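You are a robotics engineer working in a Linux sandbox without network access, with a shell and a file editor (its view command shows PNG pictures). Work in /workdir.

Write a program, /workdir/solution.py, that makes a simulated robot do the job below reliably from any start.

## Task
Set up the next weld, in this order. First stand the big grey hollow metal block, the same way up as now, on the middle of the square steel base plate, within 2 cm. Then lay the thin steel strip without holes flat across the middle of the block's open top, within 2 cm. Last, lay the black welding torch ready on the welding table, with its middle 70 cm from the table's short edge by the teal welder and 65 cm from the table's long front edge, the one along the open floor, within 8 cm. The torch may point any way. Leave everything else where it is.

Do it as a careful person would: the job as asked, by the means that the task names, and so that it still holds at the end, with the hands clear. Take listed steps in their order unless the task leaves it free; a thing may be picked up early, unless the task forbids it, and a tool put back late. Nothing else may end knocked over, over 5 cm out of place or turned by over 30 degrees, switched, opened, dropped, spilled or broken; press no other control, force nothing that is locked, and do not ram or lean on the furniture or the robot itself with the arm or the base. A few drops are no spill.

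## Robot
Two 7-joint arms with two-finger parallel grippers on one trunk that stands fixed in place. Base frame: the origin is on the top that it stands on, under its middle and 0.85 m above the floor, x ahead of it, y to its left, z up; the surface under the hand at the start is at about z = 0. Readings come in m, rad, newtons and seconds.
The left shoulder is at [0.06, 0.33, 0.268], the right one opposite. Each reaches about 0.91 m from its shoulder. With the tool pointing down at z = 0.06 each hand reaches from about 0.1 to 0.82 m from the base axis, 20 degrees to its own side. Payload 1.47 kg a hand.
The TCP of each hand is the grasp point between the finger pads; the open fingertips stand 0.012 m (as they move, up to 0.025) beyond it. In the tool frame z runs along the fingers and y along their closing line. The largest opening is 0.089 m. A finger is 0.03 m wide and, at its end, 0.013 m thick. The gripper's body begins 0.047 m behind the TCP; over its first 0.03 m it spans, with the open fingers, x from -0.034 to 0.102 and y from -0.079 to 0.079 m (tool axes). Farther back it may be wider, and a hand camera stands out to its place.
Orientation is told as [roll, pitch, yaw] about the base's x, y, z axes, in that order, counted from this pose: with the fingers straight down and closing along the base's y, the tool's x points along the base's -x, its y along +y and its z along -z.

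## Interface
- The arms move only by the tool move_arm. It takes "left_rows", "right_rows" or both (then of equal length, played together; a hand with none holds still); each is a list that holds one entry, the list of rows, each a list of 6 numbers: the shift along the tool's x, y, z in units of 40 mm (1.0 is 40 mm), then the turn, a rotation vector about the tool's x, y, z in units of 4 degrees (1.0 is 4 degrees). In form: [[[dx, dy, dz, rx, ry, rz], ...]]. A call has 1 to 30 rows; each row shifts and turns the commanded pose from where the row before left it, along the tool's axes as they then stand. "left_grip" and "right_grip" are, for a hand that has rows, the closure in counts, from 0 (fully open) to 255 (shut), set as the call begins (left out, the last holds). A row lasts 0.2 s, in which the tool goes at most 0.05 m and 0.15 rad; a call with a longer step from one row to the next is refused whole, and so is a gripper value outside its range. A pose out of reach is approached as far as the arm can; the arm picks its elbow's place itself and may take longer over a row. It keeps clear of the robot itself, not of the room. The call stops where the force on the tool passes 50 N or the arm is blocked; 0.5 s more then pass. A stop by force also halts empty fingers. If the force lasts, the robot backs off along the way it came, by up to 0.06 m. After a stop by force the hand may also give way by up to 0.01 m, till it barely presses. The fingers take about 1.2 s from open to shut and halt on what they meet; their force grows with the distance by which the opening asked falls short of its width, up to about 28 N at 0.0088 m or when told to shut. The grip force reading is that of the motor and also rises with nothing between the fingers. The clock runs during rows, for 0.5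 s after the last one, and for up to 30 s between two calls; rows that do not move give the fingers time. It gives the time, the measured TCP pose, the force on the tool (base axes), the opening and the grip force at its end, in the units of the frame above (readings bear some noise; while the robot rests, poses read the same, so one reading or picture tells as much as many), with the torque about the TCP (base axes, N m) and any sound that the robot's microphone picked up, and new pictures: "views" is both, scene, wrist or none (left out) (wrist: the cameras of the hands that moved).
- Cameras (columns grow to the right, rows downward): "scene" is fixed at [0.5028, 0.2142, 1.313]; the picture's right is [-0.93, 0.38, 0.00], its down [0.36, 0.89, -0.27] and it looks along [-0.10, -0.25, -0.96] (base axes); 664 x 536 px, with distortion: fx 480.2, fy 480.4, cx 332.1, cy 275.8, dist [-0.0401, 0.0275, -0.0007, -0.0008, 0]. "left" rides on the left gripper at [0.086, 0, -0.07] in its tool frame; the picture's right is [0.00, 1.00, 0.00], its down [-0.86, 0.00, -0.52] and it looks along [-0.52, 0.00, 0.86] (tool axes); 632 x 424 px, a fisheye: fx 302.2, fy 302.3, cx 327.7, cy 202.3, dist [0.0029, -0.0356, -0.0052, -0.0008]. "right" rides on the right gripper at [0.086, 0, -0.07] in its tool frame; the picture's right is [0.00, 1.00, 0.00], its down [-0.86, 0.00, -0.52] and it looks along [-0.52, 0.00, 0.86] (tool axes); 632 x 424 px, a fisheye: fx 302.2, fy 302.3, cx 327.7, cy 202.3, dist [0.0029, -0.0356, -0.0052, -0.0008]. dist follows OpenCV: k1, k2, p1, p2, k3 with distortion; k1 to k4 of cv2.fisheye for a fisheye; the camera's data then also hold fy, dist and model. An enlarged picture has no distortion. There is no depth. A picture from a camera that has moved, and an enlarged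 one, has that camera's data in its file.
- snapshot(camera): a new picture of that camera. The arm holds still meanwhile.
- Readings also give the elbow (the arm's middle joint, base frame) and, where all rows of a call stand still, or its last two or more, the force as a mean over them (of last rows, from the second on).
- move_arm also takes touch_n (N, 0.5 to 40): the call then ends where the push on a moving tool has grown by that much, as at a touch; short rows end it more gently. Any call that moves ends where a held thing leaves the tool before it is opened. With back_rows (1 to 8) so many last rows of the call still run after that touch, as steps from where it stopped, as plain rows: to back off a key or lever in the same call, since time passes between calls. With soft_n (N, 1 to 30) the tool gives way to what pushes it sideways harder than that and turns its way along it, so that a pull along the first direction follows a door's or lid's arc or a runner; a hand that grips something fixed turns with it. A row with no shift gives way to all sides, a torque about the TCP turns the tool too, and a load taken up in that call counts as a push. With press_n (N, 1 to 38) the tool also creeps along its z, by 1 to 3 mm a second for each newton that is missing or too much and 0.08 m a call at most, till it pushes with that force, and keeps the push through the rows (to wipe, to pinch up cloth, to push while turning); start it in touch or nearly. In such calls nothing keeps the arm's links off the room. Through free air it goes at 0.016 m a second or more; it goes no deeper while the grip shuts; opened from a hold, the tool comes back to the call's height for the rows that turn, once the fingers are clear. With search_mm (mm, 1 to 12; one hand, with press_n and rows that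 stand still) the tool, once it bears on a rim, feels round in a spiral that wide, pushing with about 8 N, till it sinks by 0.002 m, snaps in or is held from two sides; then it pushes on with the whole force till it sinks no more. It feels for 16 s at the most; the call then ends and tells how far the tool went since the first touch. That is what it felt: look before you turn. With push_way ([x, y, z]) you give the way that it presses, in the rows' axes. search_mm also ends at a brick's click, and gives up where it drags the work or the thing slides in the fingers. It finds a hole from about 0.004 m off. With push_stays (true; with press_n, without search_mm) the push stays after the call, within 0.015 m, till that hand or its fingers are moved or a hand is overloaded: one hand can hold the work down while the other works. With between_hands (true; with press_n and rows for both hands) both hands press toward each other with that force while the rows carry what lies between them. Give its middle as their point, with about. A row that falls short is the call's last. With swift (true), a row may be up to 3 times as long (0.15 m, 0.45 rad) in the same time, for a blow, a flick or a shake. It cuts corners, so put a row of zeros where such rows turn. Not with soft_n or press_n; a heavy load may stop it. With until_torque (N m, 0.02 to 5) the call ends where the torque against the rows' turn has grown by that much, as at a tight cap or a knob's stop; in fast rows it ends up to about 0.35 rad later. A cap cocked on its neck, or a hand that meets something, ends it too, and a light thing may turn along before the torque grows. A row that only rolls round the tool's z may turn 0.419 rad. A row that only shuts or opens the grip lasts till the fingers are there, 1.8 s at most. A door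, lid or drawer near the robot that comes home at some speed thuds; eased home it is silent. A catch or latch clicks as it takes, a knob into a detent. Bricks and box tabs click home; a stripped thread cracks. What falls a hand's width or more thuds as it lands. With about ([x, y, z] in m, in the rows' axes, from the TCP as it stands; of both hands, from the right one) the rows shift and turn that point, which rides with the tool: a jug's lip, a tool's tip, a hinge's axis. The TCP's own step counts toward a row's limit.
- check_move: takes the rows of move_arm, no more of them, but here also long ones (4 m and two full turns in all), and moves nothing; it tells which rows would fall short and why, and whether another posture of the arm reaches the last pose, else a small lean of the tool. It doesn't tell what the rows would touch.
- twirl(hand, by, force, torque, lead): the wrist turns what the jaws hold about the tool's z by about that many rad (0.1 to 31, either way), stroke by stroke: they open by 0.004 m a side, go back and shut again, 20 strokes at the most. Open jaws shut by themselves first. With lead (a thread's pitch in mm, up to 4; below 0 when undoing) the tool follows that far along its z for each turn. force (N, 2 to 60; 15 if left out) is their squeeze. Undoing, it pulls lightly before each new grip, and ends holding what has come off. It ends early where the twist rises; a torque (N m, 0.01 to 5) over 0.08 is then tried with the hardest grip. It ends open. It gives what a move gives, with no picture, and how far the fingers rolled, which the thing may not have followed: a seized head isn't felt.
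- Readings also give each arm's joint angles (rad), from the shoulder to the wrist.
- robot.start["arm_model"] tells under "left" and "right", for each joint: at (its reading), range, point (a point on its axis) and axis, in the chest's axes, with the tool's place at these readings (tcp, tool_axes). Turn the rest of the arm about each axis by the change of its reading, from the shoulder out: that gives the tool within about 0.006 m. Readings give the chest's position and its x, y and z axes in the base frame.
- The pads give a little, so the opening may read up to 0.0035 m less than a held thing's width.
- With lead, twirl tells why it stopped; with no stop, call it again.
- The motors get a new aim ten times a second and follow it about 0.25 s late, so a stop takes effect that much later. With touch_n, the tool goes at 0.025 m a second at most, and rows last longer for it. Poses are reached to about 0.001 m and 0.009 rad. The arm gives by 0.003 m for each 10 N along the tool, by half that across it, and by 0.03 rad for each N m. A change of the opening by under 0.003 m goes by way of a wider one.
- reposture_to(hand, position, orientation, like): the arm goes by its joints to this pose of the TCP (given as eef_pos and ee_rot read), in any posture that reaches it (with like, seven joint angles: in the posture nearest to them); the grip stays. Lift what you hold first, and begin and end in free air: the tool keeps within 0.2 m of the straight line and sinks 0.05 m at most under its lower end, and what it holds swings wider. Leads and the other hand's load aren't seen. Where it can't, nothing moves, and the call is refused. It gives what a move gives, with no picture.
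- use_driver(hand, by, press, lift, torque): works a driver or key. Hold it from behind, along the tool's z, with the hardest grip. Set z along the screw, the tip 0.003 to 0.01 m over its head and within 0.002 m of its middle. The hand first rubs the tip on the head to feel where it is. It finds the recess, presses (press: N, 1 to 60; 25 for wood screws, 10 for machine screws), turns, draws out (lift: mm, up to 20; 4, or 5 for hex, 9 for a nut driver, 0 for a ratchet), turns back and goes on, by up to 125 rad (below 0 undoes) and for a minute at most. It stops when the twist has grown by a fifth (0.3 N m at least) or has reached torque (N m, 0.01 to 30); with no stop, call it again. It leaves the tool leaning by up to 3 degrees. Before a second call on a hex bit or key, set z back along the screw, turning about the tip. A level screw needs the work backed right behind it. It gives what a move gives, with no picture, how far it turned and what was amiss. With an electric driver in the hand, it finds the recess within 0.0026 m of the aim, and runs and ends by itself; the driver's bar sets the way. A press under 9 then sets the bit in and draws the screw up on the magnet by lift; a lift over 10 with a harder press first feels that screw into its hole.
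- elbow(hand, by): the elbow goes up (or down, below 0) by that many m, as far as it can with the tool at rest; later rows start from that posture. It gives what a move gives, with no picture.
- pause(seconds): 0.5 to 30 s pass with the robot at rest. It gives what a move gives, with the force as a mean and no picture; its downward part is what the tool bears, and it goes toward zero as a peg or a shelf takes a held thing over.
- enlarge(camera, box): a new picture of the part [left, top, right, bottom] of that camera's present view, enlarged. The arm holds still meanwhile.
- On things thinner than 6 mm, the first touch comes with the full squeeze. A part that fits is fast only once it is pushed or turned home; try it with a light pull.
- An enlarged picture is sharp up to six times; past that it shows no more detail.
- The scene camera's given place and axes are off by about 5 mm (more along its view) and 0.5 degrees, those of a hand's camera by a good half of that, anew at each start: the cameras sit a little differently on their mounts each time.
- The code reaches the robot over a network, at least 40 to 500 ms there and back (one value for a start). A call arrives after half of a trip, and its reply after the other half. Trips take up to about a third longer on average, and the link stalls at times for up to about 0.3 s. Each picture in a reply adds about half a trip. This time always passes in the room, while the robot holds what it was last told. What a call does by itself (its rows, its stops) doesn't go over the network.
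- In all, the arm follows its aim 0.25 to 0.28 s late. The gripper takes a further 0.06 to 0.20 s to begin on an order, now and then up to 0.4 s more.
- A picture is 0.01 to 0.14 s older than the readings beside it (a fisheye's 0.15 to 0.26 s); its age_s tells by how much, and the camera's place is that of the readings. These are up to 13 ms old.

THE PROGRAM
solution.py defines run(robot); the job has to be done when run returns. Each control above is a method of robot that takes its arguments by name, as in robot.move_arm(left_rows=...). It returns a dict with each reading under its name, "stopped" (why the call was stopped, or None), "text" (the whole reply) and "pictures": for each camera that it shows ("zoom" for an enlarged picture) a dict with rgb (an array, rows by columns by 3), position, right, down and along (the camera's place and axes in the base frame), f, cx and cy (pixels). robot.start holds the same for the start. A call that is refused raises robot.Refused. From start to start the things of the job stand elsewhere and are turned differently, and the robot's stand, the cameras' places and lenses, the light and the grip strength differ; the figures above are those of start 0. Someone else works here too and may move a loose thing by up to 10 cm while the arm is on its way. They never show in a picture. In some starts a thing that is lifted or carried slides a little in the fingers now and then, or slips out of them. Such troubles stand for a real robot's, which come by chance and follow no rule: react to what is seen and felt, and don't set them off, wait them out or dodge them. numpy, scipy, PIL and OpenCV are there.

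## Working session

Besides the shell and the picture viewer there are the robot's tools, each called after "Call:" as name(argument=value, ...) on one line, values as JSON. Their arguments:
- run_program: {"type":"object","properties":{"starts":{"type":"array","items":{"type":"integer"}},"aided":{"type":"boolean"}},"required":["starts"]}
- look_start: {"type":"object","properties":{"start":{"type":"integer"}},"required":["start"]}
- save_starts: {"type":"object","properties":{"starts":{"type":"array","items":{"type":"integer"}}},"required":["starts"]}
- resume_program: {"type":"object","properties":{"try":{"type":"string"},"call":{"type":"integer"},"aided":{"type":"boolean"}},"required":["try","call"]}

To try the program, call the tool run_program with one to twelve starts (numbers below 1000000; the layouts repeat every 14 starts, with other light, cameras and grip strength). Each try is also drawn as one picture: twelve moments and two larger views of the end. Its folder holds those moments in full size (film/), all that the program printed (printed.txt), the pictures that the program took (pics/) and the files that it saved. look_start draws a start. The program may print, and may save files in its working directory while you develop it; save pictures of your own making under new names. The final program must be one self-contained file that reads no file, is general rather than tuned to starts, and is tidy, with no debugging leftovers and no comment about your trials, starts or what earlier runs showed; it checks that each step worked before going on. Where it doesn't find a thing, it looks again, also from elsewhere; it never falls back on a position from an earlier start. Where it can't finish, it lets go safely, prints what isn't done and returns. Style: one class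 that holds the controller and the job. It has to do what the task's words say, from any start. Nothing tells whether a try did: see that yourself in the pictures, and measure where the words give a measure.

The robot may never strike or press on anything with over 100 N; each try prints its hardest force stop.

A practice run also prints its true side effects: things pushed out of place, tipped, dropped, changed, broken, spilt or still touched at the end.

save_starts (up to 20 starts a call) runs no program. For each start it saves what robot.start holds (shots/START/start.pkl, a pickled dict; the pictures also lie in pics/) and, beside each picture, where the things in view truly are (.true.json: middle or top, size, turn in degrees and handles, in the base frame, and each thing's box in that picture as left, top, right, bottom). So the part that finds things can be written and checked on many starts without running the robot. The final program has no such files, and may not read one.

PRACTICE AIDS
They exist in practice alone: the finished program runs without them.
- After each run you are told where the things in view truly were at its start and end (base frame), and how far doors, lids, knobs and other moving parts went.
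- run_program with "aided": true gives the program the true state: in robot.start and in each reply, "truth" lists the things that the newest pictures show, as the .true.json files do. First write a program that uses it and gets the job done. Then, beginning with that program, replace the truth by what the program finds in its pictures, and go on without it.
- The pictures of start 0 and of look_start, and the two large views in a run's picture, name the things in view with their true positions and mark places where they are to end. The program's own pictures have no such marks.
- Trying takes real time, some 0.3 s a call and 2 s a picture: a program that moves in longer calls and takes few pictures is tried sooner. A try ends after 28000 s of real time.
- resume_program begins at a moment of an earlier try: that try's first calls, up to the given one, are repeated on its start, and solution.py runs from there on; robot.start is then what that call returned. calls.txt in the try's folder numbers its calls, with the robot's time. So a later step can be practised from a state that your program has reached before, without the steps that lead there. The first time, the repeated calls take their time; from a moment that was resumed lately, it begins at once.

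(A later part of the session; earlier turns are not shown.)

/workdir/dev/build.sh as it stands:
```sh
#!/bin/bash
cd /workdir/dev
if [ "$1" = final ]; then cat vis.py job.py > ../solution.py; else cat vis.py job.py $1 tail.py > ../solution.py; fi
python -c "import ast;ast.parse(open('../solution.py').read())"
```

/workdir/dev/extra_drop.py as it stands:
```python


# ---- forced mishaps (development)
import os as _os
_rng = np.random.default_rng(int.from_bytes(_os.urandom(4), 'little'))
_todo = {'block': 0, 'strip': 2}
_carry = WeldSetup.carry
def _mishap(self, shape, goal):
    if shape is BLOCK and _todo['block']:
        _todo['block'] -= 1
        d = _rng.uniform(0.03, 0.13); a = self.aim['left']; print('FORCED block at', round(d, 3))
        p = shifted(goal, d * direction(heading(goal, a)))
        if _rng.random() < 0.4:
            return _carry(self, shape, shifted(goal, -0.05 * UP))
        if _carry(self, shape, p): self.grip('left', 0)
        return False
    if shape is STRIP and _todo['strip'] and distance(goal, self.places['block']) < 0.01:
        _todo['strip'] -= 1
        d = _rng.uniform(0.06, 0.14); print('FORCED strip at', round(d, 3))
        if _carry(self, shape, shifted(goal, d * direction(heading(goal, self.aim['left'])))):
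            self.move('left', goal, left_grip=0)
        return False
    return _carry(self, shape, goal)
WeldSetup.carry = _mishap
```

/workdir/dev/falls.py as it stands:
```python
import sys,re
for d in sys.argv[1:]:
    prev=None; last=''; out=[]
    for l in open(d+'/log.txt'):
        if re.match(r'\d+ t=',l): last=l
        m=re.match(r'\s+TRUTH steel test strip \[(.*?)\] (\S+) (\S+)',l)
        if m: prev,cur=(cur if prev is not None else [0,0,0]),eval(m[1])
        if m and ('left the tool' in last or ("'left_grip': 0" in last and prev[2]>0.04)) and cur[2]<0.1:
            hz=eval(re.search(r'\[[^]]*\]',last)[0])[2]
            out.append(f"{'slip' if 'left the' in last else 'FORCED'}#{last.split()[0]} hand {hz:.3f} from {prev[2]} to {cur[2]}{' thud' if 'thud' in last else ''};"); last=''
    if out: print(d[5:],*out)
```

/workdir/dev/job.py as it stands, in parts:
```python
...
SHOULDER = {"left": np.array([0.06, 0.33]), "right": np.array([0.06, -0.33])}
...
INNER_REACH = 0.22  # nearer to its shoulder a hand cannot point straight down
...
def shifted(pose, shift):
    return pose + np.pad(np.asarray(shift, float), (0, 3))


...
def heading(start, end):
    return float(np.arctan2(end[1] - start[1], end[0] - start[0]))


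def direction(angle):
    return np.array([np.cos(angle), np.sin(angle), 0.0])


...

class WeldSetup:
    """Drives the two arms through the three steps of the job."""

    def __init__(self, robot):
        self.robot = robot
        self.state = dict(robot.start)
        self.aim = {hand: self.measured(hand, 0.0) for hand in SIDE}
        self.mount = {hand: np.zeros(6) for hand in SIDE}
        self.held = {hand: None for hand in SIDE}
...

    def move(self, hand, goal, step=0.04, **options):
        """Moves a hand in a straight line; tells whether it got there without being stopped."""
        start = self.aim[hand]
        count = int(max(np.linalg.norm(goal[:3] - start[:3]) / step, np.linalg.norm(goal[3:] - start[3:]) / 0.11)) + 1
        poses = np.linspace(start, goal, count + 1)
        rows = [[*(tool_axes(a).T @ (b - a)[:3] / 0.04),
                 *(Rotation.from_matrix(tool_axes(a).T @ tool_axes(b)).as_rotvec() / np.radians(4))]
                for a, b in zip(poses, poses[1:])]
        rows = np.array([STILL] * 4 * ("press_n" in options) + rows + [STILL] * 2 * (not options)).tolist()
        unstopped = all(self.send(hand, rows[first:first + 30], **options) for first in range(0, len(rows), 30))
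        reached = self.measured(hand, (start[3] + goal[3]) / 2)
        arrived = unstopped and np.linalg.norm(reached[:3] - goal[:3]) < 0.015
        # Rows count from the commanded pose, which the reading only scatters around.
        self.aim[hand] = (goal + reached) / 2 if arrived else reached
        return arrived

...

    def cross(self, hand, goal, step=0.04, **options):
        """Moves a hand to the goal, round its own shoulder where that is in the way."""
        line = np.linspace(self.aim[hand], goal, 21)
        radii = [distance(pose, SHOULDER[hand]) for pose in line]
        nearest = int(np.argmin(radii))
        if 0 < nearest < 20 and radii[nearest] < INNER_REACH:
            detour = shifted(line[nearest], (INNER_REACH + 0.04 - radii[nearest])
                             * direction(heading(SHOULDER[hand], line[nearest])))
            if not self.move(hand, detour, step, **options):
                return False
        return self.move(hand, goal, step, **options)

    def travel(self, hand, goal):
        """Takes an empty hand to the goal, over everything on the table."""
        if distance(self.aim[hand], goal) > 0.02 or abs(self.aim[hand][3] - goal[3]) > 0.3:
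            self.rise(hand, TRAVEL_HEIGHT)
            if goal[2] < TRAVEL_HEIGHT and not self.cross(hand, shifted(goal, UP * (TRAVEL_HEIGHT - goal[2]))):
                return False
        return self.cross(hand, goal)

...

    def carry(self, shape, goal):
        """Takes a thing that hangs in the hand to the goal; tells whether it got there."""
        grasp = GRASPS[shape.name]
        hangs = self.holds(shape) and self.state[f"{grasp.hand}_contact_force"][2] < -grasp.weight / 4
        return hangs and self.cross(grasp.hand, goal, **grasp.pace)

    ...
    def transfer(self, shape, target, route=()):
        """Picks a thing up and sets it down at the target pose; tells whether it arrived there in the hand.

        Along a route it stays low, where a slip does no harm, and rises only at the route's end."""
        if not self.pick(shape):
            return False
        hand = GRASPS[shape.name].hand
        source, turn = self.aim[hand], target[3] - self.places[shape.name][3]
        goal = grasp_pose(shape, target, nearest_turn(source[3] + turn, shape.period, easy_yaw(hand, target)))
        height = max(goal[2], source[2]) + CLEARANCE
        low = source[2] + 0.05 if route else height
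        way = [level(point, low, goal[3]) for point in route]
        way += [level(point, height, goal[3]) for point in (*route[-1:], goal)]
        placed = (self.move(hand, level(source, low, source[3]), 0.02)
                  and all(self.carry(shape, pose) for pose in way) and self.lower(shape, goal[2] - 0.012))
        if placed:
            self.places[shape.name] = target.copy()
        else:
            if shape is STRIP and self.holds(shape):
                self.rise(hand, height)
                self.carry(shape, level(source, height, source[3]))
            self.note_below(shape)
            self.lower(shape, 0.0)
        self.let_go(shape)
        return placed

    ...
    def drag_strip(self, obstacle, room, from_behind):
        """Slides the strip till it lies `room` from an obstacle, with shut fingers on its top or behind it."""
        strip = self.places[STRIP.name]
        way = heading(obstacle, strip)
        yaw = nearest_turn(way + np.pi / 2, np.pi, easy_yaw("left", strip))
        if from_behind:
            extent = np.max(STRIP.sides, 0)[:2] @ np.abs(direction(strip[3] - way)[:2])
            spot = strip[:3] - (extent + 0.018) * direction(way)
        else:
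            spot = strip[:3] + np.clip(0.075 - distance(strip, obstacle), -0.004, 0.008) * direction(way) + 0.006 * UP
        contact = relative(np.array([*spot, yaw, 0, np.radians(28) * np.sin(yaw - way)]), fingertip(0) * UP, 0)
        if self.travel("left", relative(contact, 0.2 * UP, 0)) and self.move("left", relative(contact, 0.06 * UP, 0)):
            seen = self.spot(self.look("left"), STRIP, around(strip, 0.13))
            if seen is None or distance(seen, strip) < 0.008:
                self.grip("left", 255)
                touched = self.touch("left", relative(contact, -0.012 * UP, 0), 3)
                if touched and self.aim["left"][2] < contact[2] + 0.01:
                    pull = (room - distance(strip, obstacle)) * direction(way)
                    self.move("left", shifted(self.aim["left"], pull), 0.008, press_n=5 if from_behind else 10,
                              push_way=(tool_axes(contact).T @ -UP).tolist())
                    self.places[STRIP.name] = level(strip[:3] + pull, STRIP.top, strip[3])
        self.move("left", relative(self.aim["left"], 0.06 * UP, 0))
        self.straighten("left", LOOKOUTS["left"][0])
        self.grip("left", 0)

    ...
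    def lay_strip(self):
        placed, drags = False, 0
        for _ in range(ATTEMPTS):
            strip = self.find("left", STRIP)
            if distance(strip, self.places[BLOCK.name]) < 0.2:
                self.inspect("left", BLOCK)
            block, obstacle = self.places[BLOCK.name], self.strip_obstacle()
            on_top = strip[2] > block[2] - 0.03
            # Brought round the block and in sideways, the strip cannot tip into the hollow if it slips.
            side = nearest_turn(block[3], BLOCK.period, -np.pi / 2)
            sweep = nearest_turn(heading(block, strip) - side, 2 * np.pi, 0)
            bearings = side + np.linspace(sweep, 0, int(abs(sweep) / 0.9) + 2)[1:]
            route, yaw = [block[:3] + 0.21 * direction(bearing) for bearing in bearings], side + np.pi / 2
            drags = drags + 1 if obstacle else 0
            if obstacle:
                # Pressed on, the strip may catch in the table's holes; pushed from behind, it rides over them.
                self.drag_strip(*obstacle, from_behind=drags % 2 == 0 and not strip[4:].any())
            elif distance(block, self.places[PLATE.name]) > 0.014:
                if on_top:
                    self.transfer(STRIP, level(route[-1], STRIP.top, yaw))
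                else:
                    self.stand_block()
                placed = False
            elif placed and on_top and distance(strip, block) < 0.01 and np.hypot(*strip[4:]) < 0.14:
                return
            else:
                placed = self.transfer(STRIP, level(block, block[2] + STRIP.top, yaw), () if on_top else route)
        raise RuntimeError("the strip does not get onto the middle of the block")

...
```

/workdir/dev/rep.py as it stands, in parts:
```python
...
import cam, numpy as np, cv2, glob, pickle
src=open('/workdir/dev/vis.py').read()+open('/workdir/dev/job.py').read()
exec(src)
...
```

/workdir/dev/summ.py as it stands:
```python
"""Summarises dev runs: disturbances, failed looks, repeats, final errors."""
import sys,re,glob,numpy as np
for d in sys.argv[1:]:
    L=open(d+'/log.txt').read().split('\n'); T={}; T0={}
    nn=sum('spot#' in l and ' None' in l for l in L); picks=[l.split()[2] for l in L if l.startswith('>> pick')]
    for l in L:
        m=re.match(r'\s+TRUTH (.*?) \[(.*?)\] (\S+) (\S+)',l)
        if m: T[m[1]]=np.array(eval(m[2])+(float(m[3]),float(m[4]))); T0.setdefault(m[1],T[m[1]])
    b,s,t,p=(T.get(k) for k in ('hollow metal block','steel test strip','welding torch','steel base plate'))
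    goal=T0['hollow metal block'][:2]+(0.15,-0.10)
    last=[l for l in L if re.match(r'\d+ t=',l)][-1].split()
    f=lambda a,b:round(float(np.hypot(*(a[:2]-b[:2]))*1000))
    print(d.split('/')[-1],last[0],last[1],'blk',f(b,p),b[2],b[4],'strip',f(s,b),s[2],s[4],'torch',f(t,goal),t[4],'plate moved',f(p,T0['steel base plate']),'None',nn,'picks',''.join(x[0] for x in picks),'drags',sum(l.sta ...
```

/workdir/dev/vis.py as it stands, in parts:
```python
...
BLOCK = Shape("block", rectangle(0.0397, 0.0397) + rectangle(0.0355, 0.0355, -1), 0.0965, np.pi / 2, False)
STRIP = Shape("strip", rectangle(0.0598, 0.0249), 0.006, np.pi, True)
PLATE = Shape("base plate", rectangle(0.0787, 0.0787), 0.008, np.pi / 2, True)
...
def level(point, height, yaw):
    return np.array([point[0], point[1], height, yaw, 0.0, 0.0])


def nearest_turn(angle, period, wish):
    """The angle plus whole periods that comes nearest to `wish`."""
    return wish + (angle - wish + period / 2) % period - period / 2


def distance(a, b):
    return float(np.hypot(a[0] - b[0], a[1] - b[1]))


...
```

```bash
cd /workdir; for s in 014_start36 017_start42 017_start43 017_start44 017_start40 017_start41 017_start45 013_start27 013_start28; do echo $s; grep -B2 -A5 '>> lower strip 0.1' runs/$s/log.txt | tail -8 | grep -v 'TRUTH [hw]\|>>' | sed 's/ q \[[^]]*\]//; s/ T \[[^]]*\]//; s/TRUTH steel test//' | cut -c1-130; done; ls runs/017_start42; head -c 600 runs/017_start42/calls.txt
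```

```text
014_start36
122 t=244.1 l 7  [0.5424, 0.2949, 0.1527] [ -0.1  -0.3 178.7] F [-0.38, 0.72, -3.03] w 0.0503 
       strip [0.544, 0.295, 0.133] -1.0 180
123 t=246.2 l 9 {'touch_n': 3} [0.545, 0.2945, 0.1277] [  0.   -0.3 178.7] F [-0.1, -0.5, -2.6] w 0.0503 row 8: TOUCH
       strip [0.547, 0.294, 0.108] -1.0 180
124 t=247.4 l 1 {'left_grip': 65} [0.545, 0.2944, 0.1277] [  0.   -0.3 178.7] F [0.21, 0.0, -0.7] w 0.0668 
125 t=249.0 l 5  [0.5428, 0.2953, 0.179] [  0.   -0.3 178.7] F [-0.25, -0.12, 0.14] w 0.0668 
017_start42
134 t=285.4 l 8  [0.5989, 0.2865, 0.1515] [   0.     0.  -179.8] F [0.0, 0.38, -2.89] w 0.05 
       strip [0.597, 0.287, 0.132] 0.0 0
135 t=287.6 l 9 {'touch_n': 3} [0.5978, 0.2896, 0.1275] [   0.     0.  -179.8] F [0.6, 0.3, -1.0] w 0.05 row 8: TOUCH
       strip [0.596, 0.289, 0.108] 0.0 0
136 t=288.8 l 1 {'left_grip': 65} [0.5978, 0.2895, 0.1275] [   0.     0.  -179.8] F [-0.1, 0.07, -0.53] w 0.0667 
137 t=290.3 l 5  [0.5975, 0.2894, 0.1807] [   0.     0.  -179.8] F [-0.14, 0.09, 0.33] w 0.0667 
017_start43
209 t=427.3 l 8  [0.5439, 0.3415, 0.1495] [   0.2    0.1 -179.3] F [0.06, 0.39, -2.74] w 0.05 
       strip [0.545, 0.341, 0.129] 1.0 0
210 t=429.5 l 9 {'touch_n': 3} [0.5445, 0.3422, 0.1281] [   0.2    0.1 -179.4] F [0.0, -0.1, -1.9] w 0.05 row 8: TOUCH
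       strip [0.545, 0.342, 0.108] 1.0 0
211 t=430.7 l 1 {'left_grip': 65} [0.5445, 0.3422, 0.1282] [   0.2    0.1 -179.4] F [-0.06, -0.11, -0.44] w 0.0668 
       strip [0.546, 0.342, 0.108] 1.0 0
212 t=432.3 l 5  [0.5444, 0.3423, 0.1814] [   0.2    0.1 -179.3] F [-0.57, -0.12, 0.13] w 0.0668 
017_start44
119 t=252.7 l 8  [0.5962, 0.296, 0.146] [  -0.1    0.1 -179. ] F [-0.07, 0.58, -2.47] w 0.05 
       strip [0.595, 0.296, 0.126] 1.0 0
120 t=254.9 l 9 {'touch_n': 3} [0.5985, 0.296, 0.1275] [  -0.1    0.  -179.5] F [0.1, 0.9, -1.1] w 0.05 row 8: TOUCH
       strip [0.597, 0.296, 0.108] 1.0 0
121 t=256.2 l 1 {'left_grip': 65} [0.5984, 0.2959, 0.1276] [  -0.1    0.  -179.5] F [-0.18, -0.04, -0.31] w 0.0665 
122 t=257.8 l 5  [0.5987, 0.2977, 0.1801] [  -0.1    0.  -179.5] F [-0.26, -0.06, 0.34] w 0.0665 
017_start40
117 t=268.1 l 8  [0.5476, 0.3452, 0.1484] [  -0.1    0.  -179.7] F [-0.05, 0.66, -3.02] w 0.05 
       strip [0.547, 0.345, 0.128] 0.0 180
118 t=270.4 l 9 {'touch_n': 3} [0.5482, 0.3436, 0.1276] [   0.     0.  -179.7] F [0.3, 0.3, -2.5] w 0.05 row 8: TOUCH
       strip [0.548, 0.344, 0.108] 0.0 180
119 t=271.9 l 1 {'left_grip': 65} [0.5484, 0.3436, 0.1276] [   0.     0.  -179.7] F [0.09, -0.1, -0.54] w 0.0668 
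120 t=273.7 l 5  [0.548, 0.343, 0.18] [   0.     0.  -179.7] F [-0.15, 0.1, -0.03] w 0.0668 
017_start41
178 t=404.5 l 8  [0.5437, 0.3444, 0.1483] [  -0.2    0.3 -179.4] F [0.13, 0.34, -2.88] w 0.0501 
       strip [0.544, 0.345, 0.128] 1.0 0
179 t=406.8 l 9 {'touch_n': 3} [0.5433, 0.3443, 0.1274] [  -0.2    0.3 -179.4] F [-0.1, -0.4, -2.9] w 0.0501 row 8: TOUCH
       strip [0.544, 0.345, 0.108] 1.0 0
180 t=408.1 l 1 {'left_grip': 65} [0.543, 0.3437, 0.1275] [  -0.2    0.3 -179.4] F [0.05, -0.2, -0.68] w 0.0666 
       strip [0.544, 0.344, 0.108] 1.0 0
181 t=409.8 l 5  [0.5432, 0.3427, 0.1803] [  -0.2    0.3 -179.4] F [-0.36, -0.13, 0.1] w 0.0666 
017_start45
166 t=371.3 l 8  [0.5419, 0.3445, 0.1495] [   0.     0.  -179.8] F [-0.22, 0.53, -2.77] w 0.05 
       strip [0.545, 0.344, 0.129] 0.0 180
167 t=373.5 l 9 {'touch_n': 3} [0.5425, 0.3422, 0.1277] [   0.     0.1 -179.9] F [0.0, 0.6, -2.2] w 0.05 row 8: TOUCH
       strip [0.546, 0.342, 0.108] 0.0 180
168 t=374.7 l 1 {'left_grip': 65} [0.5426, 0.3422, 0.1278] [   0.     0.1 -179.9] F [-0.05, 0.3, -0.41] w 0.0667 
169 t=376.3 l 5  [0.5419, 0.3425, 0.1792] [   0.     0.1 -179.9] F [-0.05, 0.23, -0.09] w 0.0667 
013_start27
107 t=219.3 l 8  [0.547, 0.3437, 0.1475] [   0.    -0.3 -179. ] F [0.13, 0.65, -2.97] w 0.0501 
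       strip [0.546, 0.343, 0.127] 1.0 180
108 t=221.6 l 9 {'touch_n': 3} [0.5479, 0.3445, 0.1277] [   0.    0. -179.] F [0.7, 0.6, -2.0] w 0.0501 row 8: TOUCH
       strip [0.547, 0.344, 0.108] 1.0 180
109 t=222.9 l 1 {'left_grip': 65} [0.5478, 0.3446, 0.1278] [   0.    0. -179.] F [0.13, 0.15, -0.63] w 0.0668 
110 t=224.6 l 5  [0.5469, 0.3421, 0.1809] [   0.    0. -179.] F [-0.38, 0.09, 0.1] w 0.0668 
013_start28
111 t=263.2 l 7  [0.5973, 0.2906, 0.1475] [  0.2   0.1 179.5] F [-0.05, 0.38, -2.85] w 0.0499 
       strip [0.597, 0.29, 0.128] -1.0 0
112 t=265.7 l 9 {'touch_n': 3} [0.5971, 0.2897, 0.1275] [  0.2   0.1 179.5] F [-0.1, 0.1, -3.0] w 0.0499 row 8: TOUCH
       strip [0.597, 0.289, 0.108] -1.0 0
113 t=267.2 l 1 {'left_grip': 65} [0.5971, 0.2904, 0.1275] [  0.2   0.1 179.5] F [0.1, 0.01, -0.51] w 0.0665 
       strip [0.598, 0.29, 0.108] -1.0 0
114 t=269.1 l 5  [0.5982, 0.2893, 0.1802] [  0.2   0.2 179.5] F [0.07, 0.18, 0.21] w 0.0665 
calls.txt
film
film.png
log.txt
looks.pkl
pics
printed.txt
solution.py
1 3.5 s reposture_to
2 6.2 s reposture_to
3 7.4 s move_arm
4 7.5 s snapshot
5 11.7 s move_arm
6 11.7 s snapshot
7 13.2 s move_arm
8 13.3 s snapshot
9 17.6 s move_arm
10 17.7 s snapshot
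11 22.0 s move_arm
12 23.2 s move_arm
13 23.3 s snapshot
14 25.2 s move_arm
15 25.3 s snapshot
16 27.3 s move_arm
17 27.4 s snapshot
18 32.1 s move_arm
19 32.2 s snapshot
20 33.6 s move_arm
21 36.2 s move_arm
22 37.4 s move_arm
23 37.4 s snapshot
24 42.3 s move_arm
25 44.2 s move_arm
26 45.6 s move_arm
27 58.8 s move_arm
28 61.0 s move_arm
29 62.2 s move_arm
30 64.2 s move_arm
31 65.6 s move_arm
32 65.8 s snapsh
```

```bash
cd /workdir; python - <<'E'
j=open('dev/job.py').read()
def rep(a,b):
    global j
    assert j.count(a)==1,a
    j=j.replace(a,b)
rep('''    def move(self, hand, goal, step=0.04, **options):
        """Moves a hand in a straight line; tells whether it got there without being stopped."""
        start = self.aim[hand]
        count = int(max(np.linalg.norm(goal[:3] - start[:3]) / step, np.linalg.norm(goal[3:] - start[3:]) / 0.11)) + 1
        poses = np.linspace(start, goal, count + 1)
''','''    def move(self, hand, way, step=0.04, **options):
        """Moves a hand straight to a pose, or through several; tells whether it got there without being stopped."""
        poses = [self.aim[hand]]
        for goal in np.atleast_2d(way):
            change = goal - poses[-1]
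            count = int(max(np.linalg.norm(change[:3]) / step, np.linalg.norm(change[3:]) / 0.11)) + 1
            poses.extend(np.linspace(poses[-1], goal, count + 1)[1:])
        start, goal = poses[0], poses[-1]
''')
a=j.index('    def cross('); b=j.index('    def travel(')
j=j[:a]+'''    def cross(self, hand, way, **options):
        """Moves a hand like `move`, but round its own shoulder where that is in the way."""
        poses = [self.aim[hand]]
        for goal in np.atleast_2d(way):
            line = np.linspace(poses[-1], goal, 21)
            radii = [distance(pose, SHOULDER[hand]) for pose in line]
            nearest = int(np.argmin(radii))
            if 0 < nearest < 20 and radii[nearest] < INNER_REACH:
                outward = direction(heading(SHOULDER[hand], line[nearest]))
                poses.append(shifted(line[nearest], (INNER_REACH + 0.04 - radii[nearest]) * outward))
            poses.append(goal)
        return self.move(hand, poses[1:], **options)

'''+j[b:]
rep('''    def carry(self, shape, goal):
        """Takes a thing that hangs in the hand to the goal; tells whether it got there."""''','''    def carry(self, shape, way):
        """Takes a thing that hangs in the hand along the way; tells whether it got to the end."""''')
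rep('self.cross(grasp.hand, goal, **grasp.pace)','self.cross(grasp.hand, way, **grasp.pace)')
rep('Along a route it stays low, where a slip does no harm, and rises only at the route\'s end.','Along a route it stays low, where a slip does no harm, and climbs only on the route\'s last leg.')
rep('for point in route]\n        way +=','for point in route[:-1]]\n        way +=')
rep('all(self.carry(shape, pose) for pose in way) and','self.carry(shape, way) and')
rep('''                    self.move("left", shifted(self.aim["left"], pull), 0.008, press_n=5 if from_behind else 10,
''','''                    gently = from_behind or strip[4:].any() or strip[2] > STRIP.top + PLATE.top / 2
                    self.move("left", shifted(self.aim["left"], pull), 0.008, press_n=7 if gently else 10,
''')
a=j.index('            # Brought round the block'); b=j.index('            drags = drags + 1')
j=j[:a]+'''            route, yaw = strip_route(strip, block)
'''+j[b:]
rep('level(route[-1], STRIP.top, yaw)','level(route[-2], STRIP.top, yaw)')
rep('''class WeldSetup:''','''def strip_route(strip, block):
    """Points that lead the strip round the block and in from one side, and its yaw across the block.

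    Brought in sideways, the strip cannot tip into the hollow if it slips."""
    side = nearest_turn(block[3], BLOCK.period, -np.pi / 2)
    sweep = nearest_turn(heading(block, strip) - side, 2 * np.pi, 0)
    arc = [block[:3] + 0.21 * direction(side + turn) for turn in np.linspace(sweep, 0, int(abs(sweep) / 0.9) + 2)[1:]]
    return [*arc, block[:3] + 0.125 * direction(side)], side + np.pi / 2


class WeldSetup:''')
open('dev/job.py','w').write(j)
t=open('dev/extra_drop.py').read()
t=t.replace("def _mishap(self, shape, goal):\n","def _mishap(self, shape, way):\n    goal = np.atleast_2d(way)[-1]\n").replace("    return _carry(self, shape, goal)\n","    return _carry(self, shape, way)\n")
t=t.replace("if _carry(self, shape, shifted(goal, d * direction(heading(goal, self.aim['left'])))):","if _carry(self, shape, [*way[:-1], shifted(goal, d * direction(-np.pi / 2))]):")
open('dev/extra_drop.py','w').write(t)
E
dev/build.sh
```

```text
(no output)
```

Call:
run_program(starts=[46,47,48,49,50,51,52,53], aided=true)

```text
start 46: the program ran to its end; ended at 215 s after 108 calls; force stops 0; side effects: none; picture: runs/018_start46/film.png
truly, at the start (base frame, m): hollow metal block middle [0.37, 0.08, 0.048], turned -90.0 degrees; base plate top top [0.544, 0.342, 0.008], turned -90.0 degrees; steel test strip middle [0.206, 0.219, 0.003], turned -90.0 degrees; welding torch middle [0.499, -0.283, 0.027], turned -30.0 degrees; welding table tool side top [0.52, -0.34, 0.0], turned -90.0 degrees; gas nozzle middle [0.463, -0.078, 0.027], turned -30.0 degrees; torch trigger middle [0.389, -0.385, 0.053], slid to -0.0 (shut 0.0, open 0.003); steel base plate middle [0.544, 0.342, 0.004], turned -90.0 degrees; knurled fixture pin middle [0.5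, 0.45, 0.009], turned -19.0 degrees; knurled fixture pin middle [0.65, 0.3, 0.009], turned 55.0 degrees; flat fixture stop middle [0.5, 0.478, 0.006], turned -90.0 degrees; knurled fixture pin middle [0.5, 0.5, 0.009], turned -90.0 degrees; knurled fixture pin middle [0.65, 0.35, 0.009], turned -16.0 degrees; flat fixture stop middle [0.65, 0.328, 0.006], turned -90.0 degrees; knurled fixture pin middle [0.6, 0.45, 0.009], turned 18.0 degrees; flat fixture stop middle [0.6, 0.478, 0.006], turned -90.0 degrees
truly, at the end (base frame, m): hollow metal block middle [0.544, 0.341, 0.056], turned -90.0 degrees; base plate top top [0.544, 0.342, 0.008], turned -90.0 degrees; steel test strip middle [0.546, 0.342, 0.108], turned 0.0 degrees; welding torch middle [0.555, -0.041, 0.027], turned -26.0 degrees; welding table tool side top [0.52, -0.34, 0.0], turned -90.0 degrees; knurled fixture pin middle [0.5, 0.5, 0.009], turned -90.0 degrees; knurled fixture pin middle [0.5, 0.45, 0.009], turned -19.0 degrees; flat fixture stop middle [0.5, 0.478, 0.006], turned -90.0 degrees; knurled fixture pin middle [0.6, 0.5, 0.009], turned -53.0 degrees; knurled fixture pin middle [0.6, 0.45, 0.009], turned 18.0 degrees; steel base plate middle [0.544, 0.342, 0.004], turned -90.0 degrees; flat fixture stop middle [0.6, 0.478, 0.006], turned -90.0 degrees; voltage dial middle [0.388, -0.965, 0.075], turned to 80.0 degrees (shut 0.0, open 240.0)
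truly, parts that move: torch trigger slides from 0 (shut) to 3 (open) mm: -0 at the start, -0 to -0 on the way, -0 at the end; voltage dial turns from 0 (shut) to 240 (open) degrees: 80 at the start, 80 to 80 on the way, 80 at the end; anti-spatter spray bottle trigger turns from 0 (shut) to 20 (open) degrees: -0 at the start, -0 to -0 on the way, -0 at the end
Done: stand the block on the base plate.
Done: lay the strip across the block.
Done: lay the torch ready.

start 47: the program ran to its end; ended at 261 s after 142 calls; force stops 0; side effects: none; picture: runs/018_start47/film.png
truly, at the start (base frame, m): hollow metal block middle [0.37, 0.03, 0.048], turned -90.0 degrees; base plate top top [0.544, 0.292, 0.008], turned -90.0 degrees; steel test strip middle [0.175, 0.139, 0.003], turned -90.0 degrees; welding torch middle [0.499, -0.333, 0.027], turned -30.0 degrees; welding table tool side top [0.52, -0.39, 0.0], turned -90.0 degrees; gas nozzle middle [0.463, -0.128, 0.027], turned -30.0 degrees; torch trigger middle [0.389, -0.435, 0.053], slid to -0.0 (shut 0.0, open 0.003); steel base plate middle [0.544, 0.292, 0.004], turned -90.0 degrees; knurled fixture pin middle [0.5, 0.4, 0.009], turned -19.0 degrees; knurled fixture pin middle [0.65, 0.25, 0.009], turned 55.0 degrees; flat fixture stop middle [0.5, 0.427, 0.006], turned -90.0 degrees
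truly, at the end (base frame, m): hollow metal block middle [0.545, 0.291, 0.056], turned -90.0 degrees; base plate top top [0.544, 0.292, 0.008], turned -90.0 degrees; steel test strip middle [0.547, 0.29, 0.108], turned 0.0 degrees; welding torch middle [0.557, -0.089, 0.027], turned -26.0 degrees; welding table tool side top [0.52, -0.39, 0.0], turned -90.0 degrees; knurled fixture pin middle [0.5, 0.45, 0.009], turned -90.0 degrees; flat fixture stop middle [0.5, 0.427, 0.006], turned -90.0 degrees; knurled fixture pin middle [0.5, 0.4, 0.009], turned -19.0 degrees; knurled fixture pin middle [0.6, 0.45, 0.009], turned -53.0 degrees; flat fixture stop middle [0.6, 0.427, 0.006], turned -90.0 degrees; knurled fixture pin middle [0.6, 0.4, 0.009], turned 18.0 degrees; steel base plate middle [0.544, 0.292, 0.004], turned -90.0 degrees
truly, parts that move: torch trigger slides from 0 (shut) to 3 (open) mm: -0 at the start, -0 to -0 on the way, -0 at the end; anti-spatter spray bottle trigger turns from 0 (shut) to 20 (open) degrees: -0 at the start, -0 to -0 on the way, -0 at the end
Done: stand the block on the base plate.
Done: lay the strip across the block.
Done: lay the torch ready.

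start 48: the program ran to its end; ended at 192 s after 93 calls; force stops 0; side effects: none; picture: runs/018_start48/film.png
truly, at the start (base frame, m): hollow metal block middle [0.37, 0.13, 0.048], turned -90.0 degrees; base plate top top [0.544, 0.392, 0.008], turned -90.0 degrees; steel test strip middle [0.288, 0.371, 0.003], turned -90.0 degrees; welding torch middle [0.499, -0.233, 0.027], turned -30.0 degrees; welding table tool side top [0.52, -0.29, 0.0], turned -90.0 degrees; gas nozzle middle [0.463, -0.028, 0.027], turned -30.0 degrees; steel base plate middle [0.544, 0.392, 0.004], turned -90.0 degrees; knurled fixture pin middle [0.5, 0.5, 0.009], turned -19.0 degrees; flat fixture stop middle [0.5, 0.527, 0.006], turned -90.0 degrees; knurled fixture pin middle [0.5, 0.55, 0.009], turned -90.0 degrees; knurled fixture pin middle [0.65, 0.35, 0.009], turned 55.0 degrees; knurled fixture pin middle [0.65, 0.4, 0.009], turned -16.0 degrees; knurled fixture pin middle [0.6, 0.5, 0.009], turned 18.0 degrees; flat fixture stop middle [0.65, 0.377, 0.006], turned -90.0 degrees; flat fixture stop middle [0.6, 0.527, 0.006], turned -90.0 degrees; knurled fixture pin middle [0.6, 0.55, 0.009], turned -53.0 degrees
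truly, at the end (base frame, m): hollow metal block middle [0.544, 0.392, 0.056], turned -90.0 degrees; base plate top top [0.544, 0.392, 0.008], turned -90.0 degrees; steel test strip middle [0.544, 0.393, 0.108], turned -1.0 degrees; welding torch middle [0.549, 0.009, 0.027], turned -25.0 degrees; welding table tool side top [0.52, -0.29, 0.0], turned -90.0 degrees; knurled fixture pin middle [0.5, 0.5, 0.009], turned -19.0 degrees; knurled fixture pin middle [0.5, 0.55, 0.009], turned -90.0 degrees; flat fixture stop middle [0.5, 0.527, 0.006], turned -90.0 degrees; steel base plate middle [0.544, 0.392, 0.004], turned -90.0 degrees; knurled fixture pin middle [0.6, 0.5, 0.009], turned 18.0 degrees; knurled fixture pin middle [0.6, 0.55, 0.009], turned -53.0 degrees; flat fixture stop middle [0.6, 0.527, 0.006], turned -90.0 degrees; voltage dial middle [0.388, -0.915, 0.075], turned to 80.0 degrees (shut 0.0, open 240.0); gas nozzle middle [0.497, 0.21, 0.027], turned -25.0 degrees; knurled fixture pin middle [0.65, 0.4, 0.009], turned -16.0 degrees
truly, parts that move: torch trigger slides from 0 (shut) to 3 (open) mm: -0 at the start, -0 to -0 on the way, -0 at the end; voltage dial turns from 0 (shut) to 240 (open) degrees: 80 at the start, 80 to 80 on the way, 80 at the end; anti-spatter spray bottle trigger turns from 0 (shut) to 20 (open) degrees: -0 at the start, -0 to -0 on the way, -0 at the end
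Done: stand the block on the base plate.
Done: lay the strip across the block.
Done: lay the torch ready.

start 49: the program ran to its end; ended at 177 s after 88 calls; force stops 0; side effects: none; picture: runs/018_start49/film.png
truly, at the start (base frame, m): hollow metal block middle [0.42, 0.13, 0.048], turned -90.0 degrees; base plate top top [0.594, 0.392, 0.008], turned -90.0 degrees; steel test strip middle [0.323, 0.451, 0.003], turned -90.0 degrees; welding torch middle [0.549, -0.233, 0.027], turned -30.0 degrees; welding table tool side top [0.57, -0.29, 0.0], turned -90.0 degrees; gas nozzle middle [0.513, -0.028, 0.027], turned -30.0 degrees; steel base plate middle [0.594, 0.392, 0.004], turned -90.0 degrees; knurled fixture pin middle [0.55, 0.5, 0.009], turned -19.0 degrees; flat fixture stop middle [0.55, 0.527, 0.006], turned -90.0 degrees; knurled fixture pin middle [0.55, 0.55, 0.009], turned -90.0 degrees; knurled fixture pin middle [0.65, 0.5, 0.009], turned 18.0 degrees; knurled fixture pin middle [0.7, 0.4, 0.009], turned -16.0 degrees; knurled fixture pin middle [0.7, 0.35, 0.009], turned 55.0 degrees; flat fixture stop middle [0.7, 0.377, 0.006], turned -90.0 degrees; flat fixture stop middle [0.65, 0.527, 0.006], turned -90.0 degrees; knurled fixture pin middle [0.65, 0.55, 0.009], turned -53.0 degrees
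truly, at the end (base frame, m): hollow metal block middle [0.593, 0.393, 0.056], turned -90.0 degrees; base plate top top [0.594, 0.392, 0.008], turned -90.0 degrees; steel test strip middle [0.594, 0.395, 0.108], turned 0.0 degrees; welding torch middle [0.601, 0.006, 0.027], turned -27.0 degrees; welding table tool side top [0.57, -0.29, 0.0], turned -90.0 degrees; knurled fixture pin middle [0.55, 0.5, 0.009], turned -19.0 degrees; knurled fixture pin middle [0.55, 0.55, 0.009], turned -90.0 degrees; flat fixture stop middle [0.55, 0.527, 0.006], turned -90.0 degrees; steel base plate middle [0.594, 0.392, 0.004], turned -90.0 degrees; voltage dial middle [0.438, -0.915, 0.075], turned to 80.0 degrees (shut 0.0, open 240.0); knurled fixture pin middle [0.65, 0.5, 0.009], turned 18.0 degrees; knurled fixture pin middle [0.65, 0.55, 0.009], turned -53.0 degrees; flat fixture stop middle [0.65, 0.527, 0.006], turned -90.0 degrees
truly, parts that move: torch trigger slides from 0 (shut) to 3 (open) mm: -0 at the start, -0 to -0 on the way, -0 at the end; voltage dial turns from 0 (shut) to 240 (open) degrees: 80 at the start, 80 to 80 on the way, 80 at the end; anti-spatter spray bottle trigger turns from 0 (shut) to 20 (open) degrees: -0 at the start, -0 to -0 on the way, -0 at the end
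Done: stand the block on the base plate.
Done: lay the strip across the block.
Done: lay the torch ready.

start 50: the program ran to its end; ended at 198 s after 95 calls; force stops 0; side effects: none; picture: runs/018_start50/film.png
truly, at the start (base frame, m): hollow metal block middle [0.37, 0.03, 0.048], turned -90.0 degrees; base plate top top [0.544, 0.292, 0.008], turned -90.0 degrees; steel test strip middle [0.178, 0.027, 0.003], turned -90.0 degrees; welding torch middle [0.499, -0.333, 0.027], turned -30.0 degrees; welding table tool side top [0.52, -0.39, 0.0], turned -90.0 degrees; gas nozzle middle [0.463, -0.128, 0.027], turned -30.0 degrees; steel base plate middle [0.544, 0.292, 0.004], turned -90.0 degrees; torch trigger middle [0.389, -0.435, 0.053], slid to -0.0 (shut 0.0, open 0.003); knurled fixture pin middle [0.65, 0.25, 0.009], turned 55.0 degrees; knurled fixture pin middle [0.5, 0.4, 0.009], turned -19.0 degrees; flat fixture stop middle [0.65, 0.277, 0.006], turned -90.0 degrees; knurled fixture pin middle [0.65, 0.3, 0.009], turned -16.0 degrees; flat fixture stop middle [0.5, 0.427, 0.006], turned -90.0 degrees; knurled fixture pin middle [0.6, 0.4, 0.009], turned 18.0 degrees; knurled fixture pin middle [0.5, 0.45, 0.009], turned -90.0 degrees; flat fixture stop middle [0.6, 0.427, 0.006], turned -90.0 degrees
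truly, at the end (base frame, m): hollow metal block middle [0.545, 0.291, 0.056], turned -90.0 degrees; base plate top top [0.544, 0.292, 0.008], turned -90.0 degrees; steel test strip middle [0.544, 0.293, 0.108], turned 0.0 degrees; welding torch middle [0.548, -0.09, 0.027], turned -27.0 degrees; welding table tool side top [0.52, -0.39, 0.0], turned -90.0 degrees; knurled fixture pin middle [0.5, 0.45, 0.009], turned -90.0 degrees; flat fixture stop middle [0.5, 0.427, 0.006], turned -90.0 degrees; knurled fixture pin middle [0.5, 0.4, 0.009], turned -19.0 degrees; knurled fixture pin middle [0.6, 0.45, 0.009], turned -53.0 degrees; flat fixture stop middle [0.6, 0.427, 0.006], turned -90.0 degrees; knurled fixture pin middle [0.6, 0.4, 0.009], turned 18.0 degrees; steel base plate middle [0.544, 0.292, 0.004], turned -90.0 degrees
truly, parts that move: torch trigger slides from 0 (shut) to 3 (open) mm: -0 at the start, -0 to -0 on the way, -0 at the end; anti-spatter spray bottle trigger turns from 0 (shut) to 20 (open) degrees: -0 at the start, -0 to -0 on the way, -0 at the end
Done: stand the block on the base plate.
Done: lay the strip across the block.
Done: lay the torch ready.

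start 51: the program ran to its end; ended at 332 s after 170 calls; force stops 0; side effects: none; picture: runs/018_start51/film.png
truly, at the start (base frame, m): hollow metal block middle [0.37, 0.13, 0.048], turned -90.0 degrees; base plate top top [0.544, 0.392, 0.008], turned -90.0 degrees; steel test strip middle [0.2, 0.084, 0.003], turned -90.0 degrees; welding torch middle [0.499, -0.233, 0.027], turned -30.0 degrees; welding table tool side top [0.52, -0.29, 0.0], turned -90.0 degrees; gas nozzle middle [0.463, -0.028, 0.027], turned -30.0 degrees; steel base plate middle [0.544, 0.392, 0.004], turned -90.0 degrees; knurled fixture pin middle [0.65, 0.35, 0.009], turned 55.0 degrees; knurled fixture pin middle [0.65, 0.4, 0.009], turned -16.0 degrees; torch trigger middle [0.389, -0.335, 0.053], slid to -0.0 (shut 0.0, open 0.003); flat fixture stop middle [0.65, 0.377, 0.006], turned -90.0 degrees; knurled fixture pin middle [0.5, 0.5, 0.009], turned -19.0 degrees; knurled fixture pin middle [0.6, 0.5, 0.009], turned 18.0 degrees; flat fixture stop middle [0.5, 0.527, 0.006], turned -90.0 degrees; flat fixture stop middle [0.6, 0.527, 0.006], turned -90.0 degrees; knurled fixture pin middle [0.5, 0.55, 0.009], turned -90.0 degrees
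truly, at the end (base frame, m): hollow metal block middle [0.546, 0.393, 0.056], turned -90.0 degrees; base plate top top [0.544, 0.392, 0.008], turned -90.0 degrees; steel test strip middle [0.546, 0.392, 0.108], turned 1.0 degrees; welding torch middle [0.547, 0.006, 0.027], turned -26.0 degrees; welding table tool side top [0.52, -0.29, 0.0], turned -90.0 degrees; knurled fixture pin middle [0.5, 0.5, 0.009], turned -19.0 degrees; knurled fixture pin middle [0.5, 0.55, 0.009], turned -90.0 degrees; flat fixture stop middle [0.5, 0.527, 0.006], turned -90.0 degrees; steel base plate middle [0.544, 0.392, 0.004], turned -90.0 degrees; knurled fixture pin middle [0.6, 0.5, 0.009], turned 18.0 degrees; knurled fixture pin middle [0.6, 0.55, 0.009], turned -53.0 degrees; flat fixture stop middle [0.6, 0.527, 0.006], turned -90.0 degrees; voltage dial middle [0.388, -0.915, 0.075], turned to 80.0 degrees (shut 0.0, open 240.0); gas nozzle middle [0.496, 0.208, 0.027], turned -26.0 degrees; knurled fixture pin middle [0.65, 0.4, 0.009], turned -16.0 degrees
truly, parts that move: torch trigger slides from 0 (shut) to 3 (open) mm: -0 at the start, -0 to -0 on the way, -0 at the end; voltage dial turns from 0 (shut) to 240 (open) degrees: 80 at the start, 80 to 80 on the way, 80 at the end; anti-spatter spray bottle trigger turns from 0 (shut) to 20 (open) degrees: -0 at the start, -0 to -0 on the way, -0 at the end
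Done: stand the block on the base plate.
Done: lay the strip across the block.
Done: lay the torch ready.

start 52: the program ran to its end; ended at 311 s after 135 calls; force stops 0; side effects: none; picture: runs/018_start52/film.png
truly, at the start (base frame, m): hollow metal block middle [0.37, 0.08, 0.048], turned -90.0 degrees; base plate top top [0.544, 0.342, 0.008], turned -90.0 degrees; steel test strip middle [0.199, 0.331, 0.003], turned -90.0 degrees; welding torch middle [0.499, -0.283, 0.027], turned -30.0 degrees; welding table tool side top [0.52, -0.34, 0.0], turned -90.0 degrees; gas nozzle middle [0.463, -0.078, 0.027], turned -30.0 degrees; torch trigger middle [0.389, -0.385, 0.053], slid to -0.0 (shut 0.0, open 0.003); steel base plate middle [0.544, 0.342, 0.004], turned -90.0 degrees; knurled fixture pin middle [0.5, 0.45, 0.009], turned -19.0 degrees; flat fixture stop middle [0.5, 0.478, 0.006], turned -90.0 degrees; knurled fixture pin middle [0.5, 0.5, 0.009], turned -90.0 degrees; anti-spatter spray bottle trigger middle [0.835, -0.261, 0.18], turned to -0.0 degrees (shut 0.0, open 20.0); knurled fixture pin middle [0.65, 0.3, 0.009], turned 55.0 degrees; knurled fixture pin middle [0.65, 0.35, 0.009], turned -16.0 degrees; flat fixture stop middle [0.65, 0.328, 0.006], turned -90.0 degrees; knurled fixture pin middle [0.6, 0.45, 0.009], turned 18.0 degrees
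truly, at the end (base frame, m): hollow metal block middle [0.545, 0.342, 0.056], turned -90.0 degrees; base plate top top [0.544, 0.342, 0.008], turned -90.0 degrees; steel test strip middle [0.544, 0.341, 0.108], turned 0.0 degrees; welding torch middle [0.549, -0.046, 0.027], turned -23.0 degrees; welding table tool side top [0.52, -0.34, 0.0], turned -90.0 degrees; knurled fixture pin middle [0.5, 0.5, 0.009], turned -90.0 degrees; knurled fixture pin middle [0.5, 0.45, 0.009], turned -19.0 degrees; flat fixture stop middle [0.5, 0.478, 0.006], turned -90.0 degrees; knurled fixture pin middle [0.6, 0.5, 0.009], turned -53.0 degrees; knurled fixture pin middle [0.6, 0.45, 0.009], turned 18.0 degrees; steel base plate middle [0.544, 0.342, 0.004], turned -90.0 degrees; flat fixture stop middle [0.6, 0.478, 0.006], turned -90.0 degrees
truly, parts that move: torch trigger slides from 0 (shut) to 3 (open) mm: -0 at the start, -0 to -0 on the way, -0 at the end; anti-spatter spray bottle trigger turns from 0 (shut) to 20 (open) degrees: -0 at the start, -0 to -0 on the way, -0 at the end; voltage dial turns from 0 (shut) to 240 (open) degrees: 80 at the start, 80 to 80 on the way, 80 at the end
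Done: stand the block on the base plate.
Done: lay the strip across the block.
Done: lay the torch ready.

start 53: the program ran to its end; ended at 195 s after 97 calls; force stops 0; side effects: none; picture: runs/018_start53/film.png
truly, at the start (base frame, m): hollow metal block middle [0.37, 0.08, 0.048], turned -90.0 degrees; base plate top top [0.544, 0.342, 0.008], turned -90.0 degrees; steel test strip middle [0.224, 0.355, 0.003], turned -90.0 degrees; welding torch middle [0.499, -0.283, 0.027], turned -30.0 degrees; welding table tool side top [0.52, -0.34, 0.0], turned -90.0 degrees; gas nozzle middle [0.463, -0.078, 0.027], turned -30.0 degrees; torch trigger middle [0.389, -0.385, 0.053], slid to -0.0 (shut 0.0, open 0.003); steel base plate middle [0.544, 0.342, 0.004], turned -90.0 degrees; knurled fixture pin middle [0.5, 0.45, 0.009], turned -19.0 degrees; flat fixture stop middle [0.5, 0.477, 0.006], turned -90.0 degrees; knurled fixture pin middle [0.5, 0.5, 0.009], turned -90.0 degrees; anti-spatter spray bottle trigger middle [0.834, -0.261, 0.18], turned to -0.0 degrees (shut 0.0, open 20.0); knurled fixture pin middle [0.6, 0.45, 0.009], turned 18.0 degrees; knurled fixture pin middle [0.65, 0.3, 0.009], turned 55.0 degrees; knurled fixture pin middle [0.65, 0.35, 0.009], turned -16.0 degrees; flat fixture stop middle [0.65, 0.327, 0.006], turned -90.0 degrees
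truly, at the end (base frame, m): hollow metal block middle [0.547, 0.343, 0.056], turned -90.0 degrees; base plate top top [0.544, 0.342, 0.008], turned -90.0 degrees; steel test strip middle [0.548, 0.341, 0.108], turned 0.0 degrees; welding torch middle [0.551, -0.046, 0.027], turned -27.0 degrees; welding table tool side top [0.52, -0.34, 0.0], turned -90.0 degrees; knurled fixture pin middle [0.5, 0.5, 0.009], turned -90.0 degrees; knurled fixture pin middle [0.5, 0.45, 0.009], turned -19.0 degrees; flat fixture stop middle [0.5, 0.477, 0.006], turned -90.0 degrees; knurled fixture pin middle [0.6, 0.5, 0.009], turned -53.0 degrees; knurled fixture pin middle [0.6, 0.45, 0.009], turned 18.0 degrees; steel base plate middle [0.544, 0.342, 0.004], turned -90.0 degrees; flat fixture stop middle [0.6, 0.477, 0.006], turned -90.0 degrees; voltage dial middle [0.388, -0.965, 0.075], turned to 80.0 degrees (shut 0.0, open 240.0)
truly, parts that move: torch trigger slides from 0 (shut) to 3 (open) mm: -0 at the start, -0 to -0 on the way, -0 at the end; anti-spatter spray bottle trigger turns from 0 (shut) to 20 (open) degrees: -0 at the start, -0 to -0 on the way, -0 at the end; voltage dial turns from 0 (shut) to 240 (open) degrees: 80 at the start, 80 to 80 on the way, 80 at the end
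Done: stand the block on the base plate.
Done: lay the strip across the block.
Done: lay the torch ready.
```

```bash
cd /workdir; python dev/summ.py runs/018_*; python dev/ev.py runs/018_*; python dev/falls.py runs/018_*
```

```text
018_start46 108 t=215.3 blk 1 0.056 0.0 strip 2 0.108 0.0 torch 41 90.0 plate moved 0 None 1 picks bst drags 1 3
018_start47 142 t=260.6 blk 1 0.056 0.0 strip 2 0.108 0.0 torch 42 90.0 plate moved 0 None 0 picks bbsssst drags 0 3
018_start48 93 t=192.4 blk 0 0.056 0.0 strip 1 0.108 0.0 torch 36 90.0 plate moved 0 None 1 picks bsst drags 0 3
018_start49 88 t=177.0 blk 1 0.056 0.0 strip 2 0.108 0.0 torch 39 90.0 plate moved 0 None 1 picks bst drags 0 3
018_start50 95 t=198.0 blk 1 0.056 0.0 strip 2 0.108 0.0 torch 34 90.0 plate moved 0 None 1 picks bbst drags 0 3
018_start51 170 t=332.1 blk 2 0.056 0.0 strip 1 0.108 0.0 torch 36 90.0 plate moved 0 None 1 picks bbbbsst drags 2 3
018_start52 135 t=311.2 blk 1 0.056 0.0 strip 1 0.108 0.0 torch 39 90.0 plate moved 0 None 1 picks bbssst drags 1 3
018_start53 97 t=194.7 blk 3 0.056 0.0 strip 2 0.108 0.0 torch 40 90.0 plate moved 0 None 0 picks bst drags 1 3
018_start46 None:#5bl 
  PICK block(0.345,0.027,0.048 y-91 t0) lower 
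  DRAG(0.206,0.219,0.003 y-90 t0) 
  PICK strip(0.283,0.161,0.003 y-90 t0) lower 
  PICK torch(0.499,-0.283,0.027 y-30 t90) lower
018_start47 
  PICK block(0.37,0.03,0.048 y-90 t0) ALARM[-0.8,0.3,-9.4] abort 
  PICK block(0.489,0.205,0.054 y-91 t6) lower 
  PICK strip(0.175,0.139,0.003 y-90 t0) [61 row 15: the held thing left the tool] abort 
  PICK strip(0.33,0.124,0.003 y-36 t0) [75 row 11: the held thing left the tool] abort 
  PICK strip(0.526,0.088,0.003 y-6 t0) [88 row 6: the held thing left the tool] abort 
  PICK strip(0.548,0.152,0.003 y1 t0) lower 
  PICK torch(0.499,-0.333,0.027 y-30 t90) lower
018_start48 
  PICK block(0.37,0.13,0.048 y-90 t0) lower 
  PICK strip(0.288,0.371,0.003 y-90 t0) None:#14st 
  PICK strip(0.332,0.447,0.003 y-88 t0) lower 
  PICK torch(0.499,-0.233,0.027 y-30 t90) lower
018_start49 None:#7ba 
  PICK block(0.42,0.13,0.048 y-90 t0) lower OFF:#13st [ 1.3 -16.1] 
  PICK strip(0.323,0.451,0.003 y-90 t0) lower 
  PICK torch(0.549,-0.233,0.027 y-30 t90) lower
018_start50 
  PICK block(0.37,0.03,0.048 y-90 t0) None:#9bl 
  PICK block(0.375,0.097,0.048 y-93 t0) lower 
  PICK strip(0.178,0.027,0.003 y-90 t0) lower 
  PICK torch(0.499,-0.333,0.027 y-30 t90) lower
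018_start51 
  PICK block(0.37,0.13,0.048 y-90 t0) ALARM[0.7,0.0,-8.7] abort 
  PICK block(0.393,0.163,0.048 y-90 t0) abort 
  PICK block(0.395,0.164,0.048 y-90 t0) None:#15bl 
  PICK block(0.304,0.153,0.048 y-95 t0) lower 
  PICK strip(0.2,0.084,0.003 y-90 t0) [86 row 21: the held thing left the tool heard: thud] abort 
  DRAG(0.547,0.303,0.009 y-10 t10) 
  DRAG-hook(0.546,0.272,0.003 y5 t0) 
  PICK strip(0.545,0.209,0.003 y0 t0) lower 
  PICK torch(0.499,-0.233,0.027 y-30 t90) lower
018_start52 
  PICK block(0.37,0.08,0.048 y-90 t0) None:#9bl 
  PICK block(0.275,0.068,0.048 y-90 t0) lower 
  DRAG(0.199,0.331,0.003 y-90 t0) 
  PICK strip(0.339,0.333,0.003 y-90 t0) [67 row 5: the held thing left the tool] abort 
  PICK strip(0.339,0.332,0.003 y-90 t0) [79 row 23: the held thing left the tool] abort 
  PICK strip(0.478,0.156,0.003 y-1 t0) lower 
  PICK torch(0.499,-0.283,0.027 y-30 t90) lower
018_start53 
  PICK block(0.37,0.08,0.048 y-90 t0) lower 
  DRAG(0.224,0.355,0.003 y-90 t0) 
  PICK strip(0.337,0.372,0.003 y-90 t0) lower 
  PICK torch(0.499,-0.283,0.027 y-30 t90) lower
018_start47 slip#61 hand 0.075 from 0.053 to 0.003; slip#75 hand 0.080 from 0.054 to 0.003; slip#88 hand 0.150 from 0.052 to 0.003;
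018_start51 slip#86 hand 0.149 from 0.053 to 0.009 thud;
018_start52 slip#67 hand 0.072 from 0.003 to 0.003; slip#79 hand 0.139 from 0.052 to 0.003;
```

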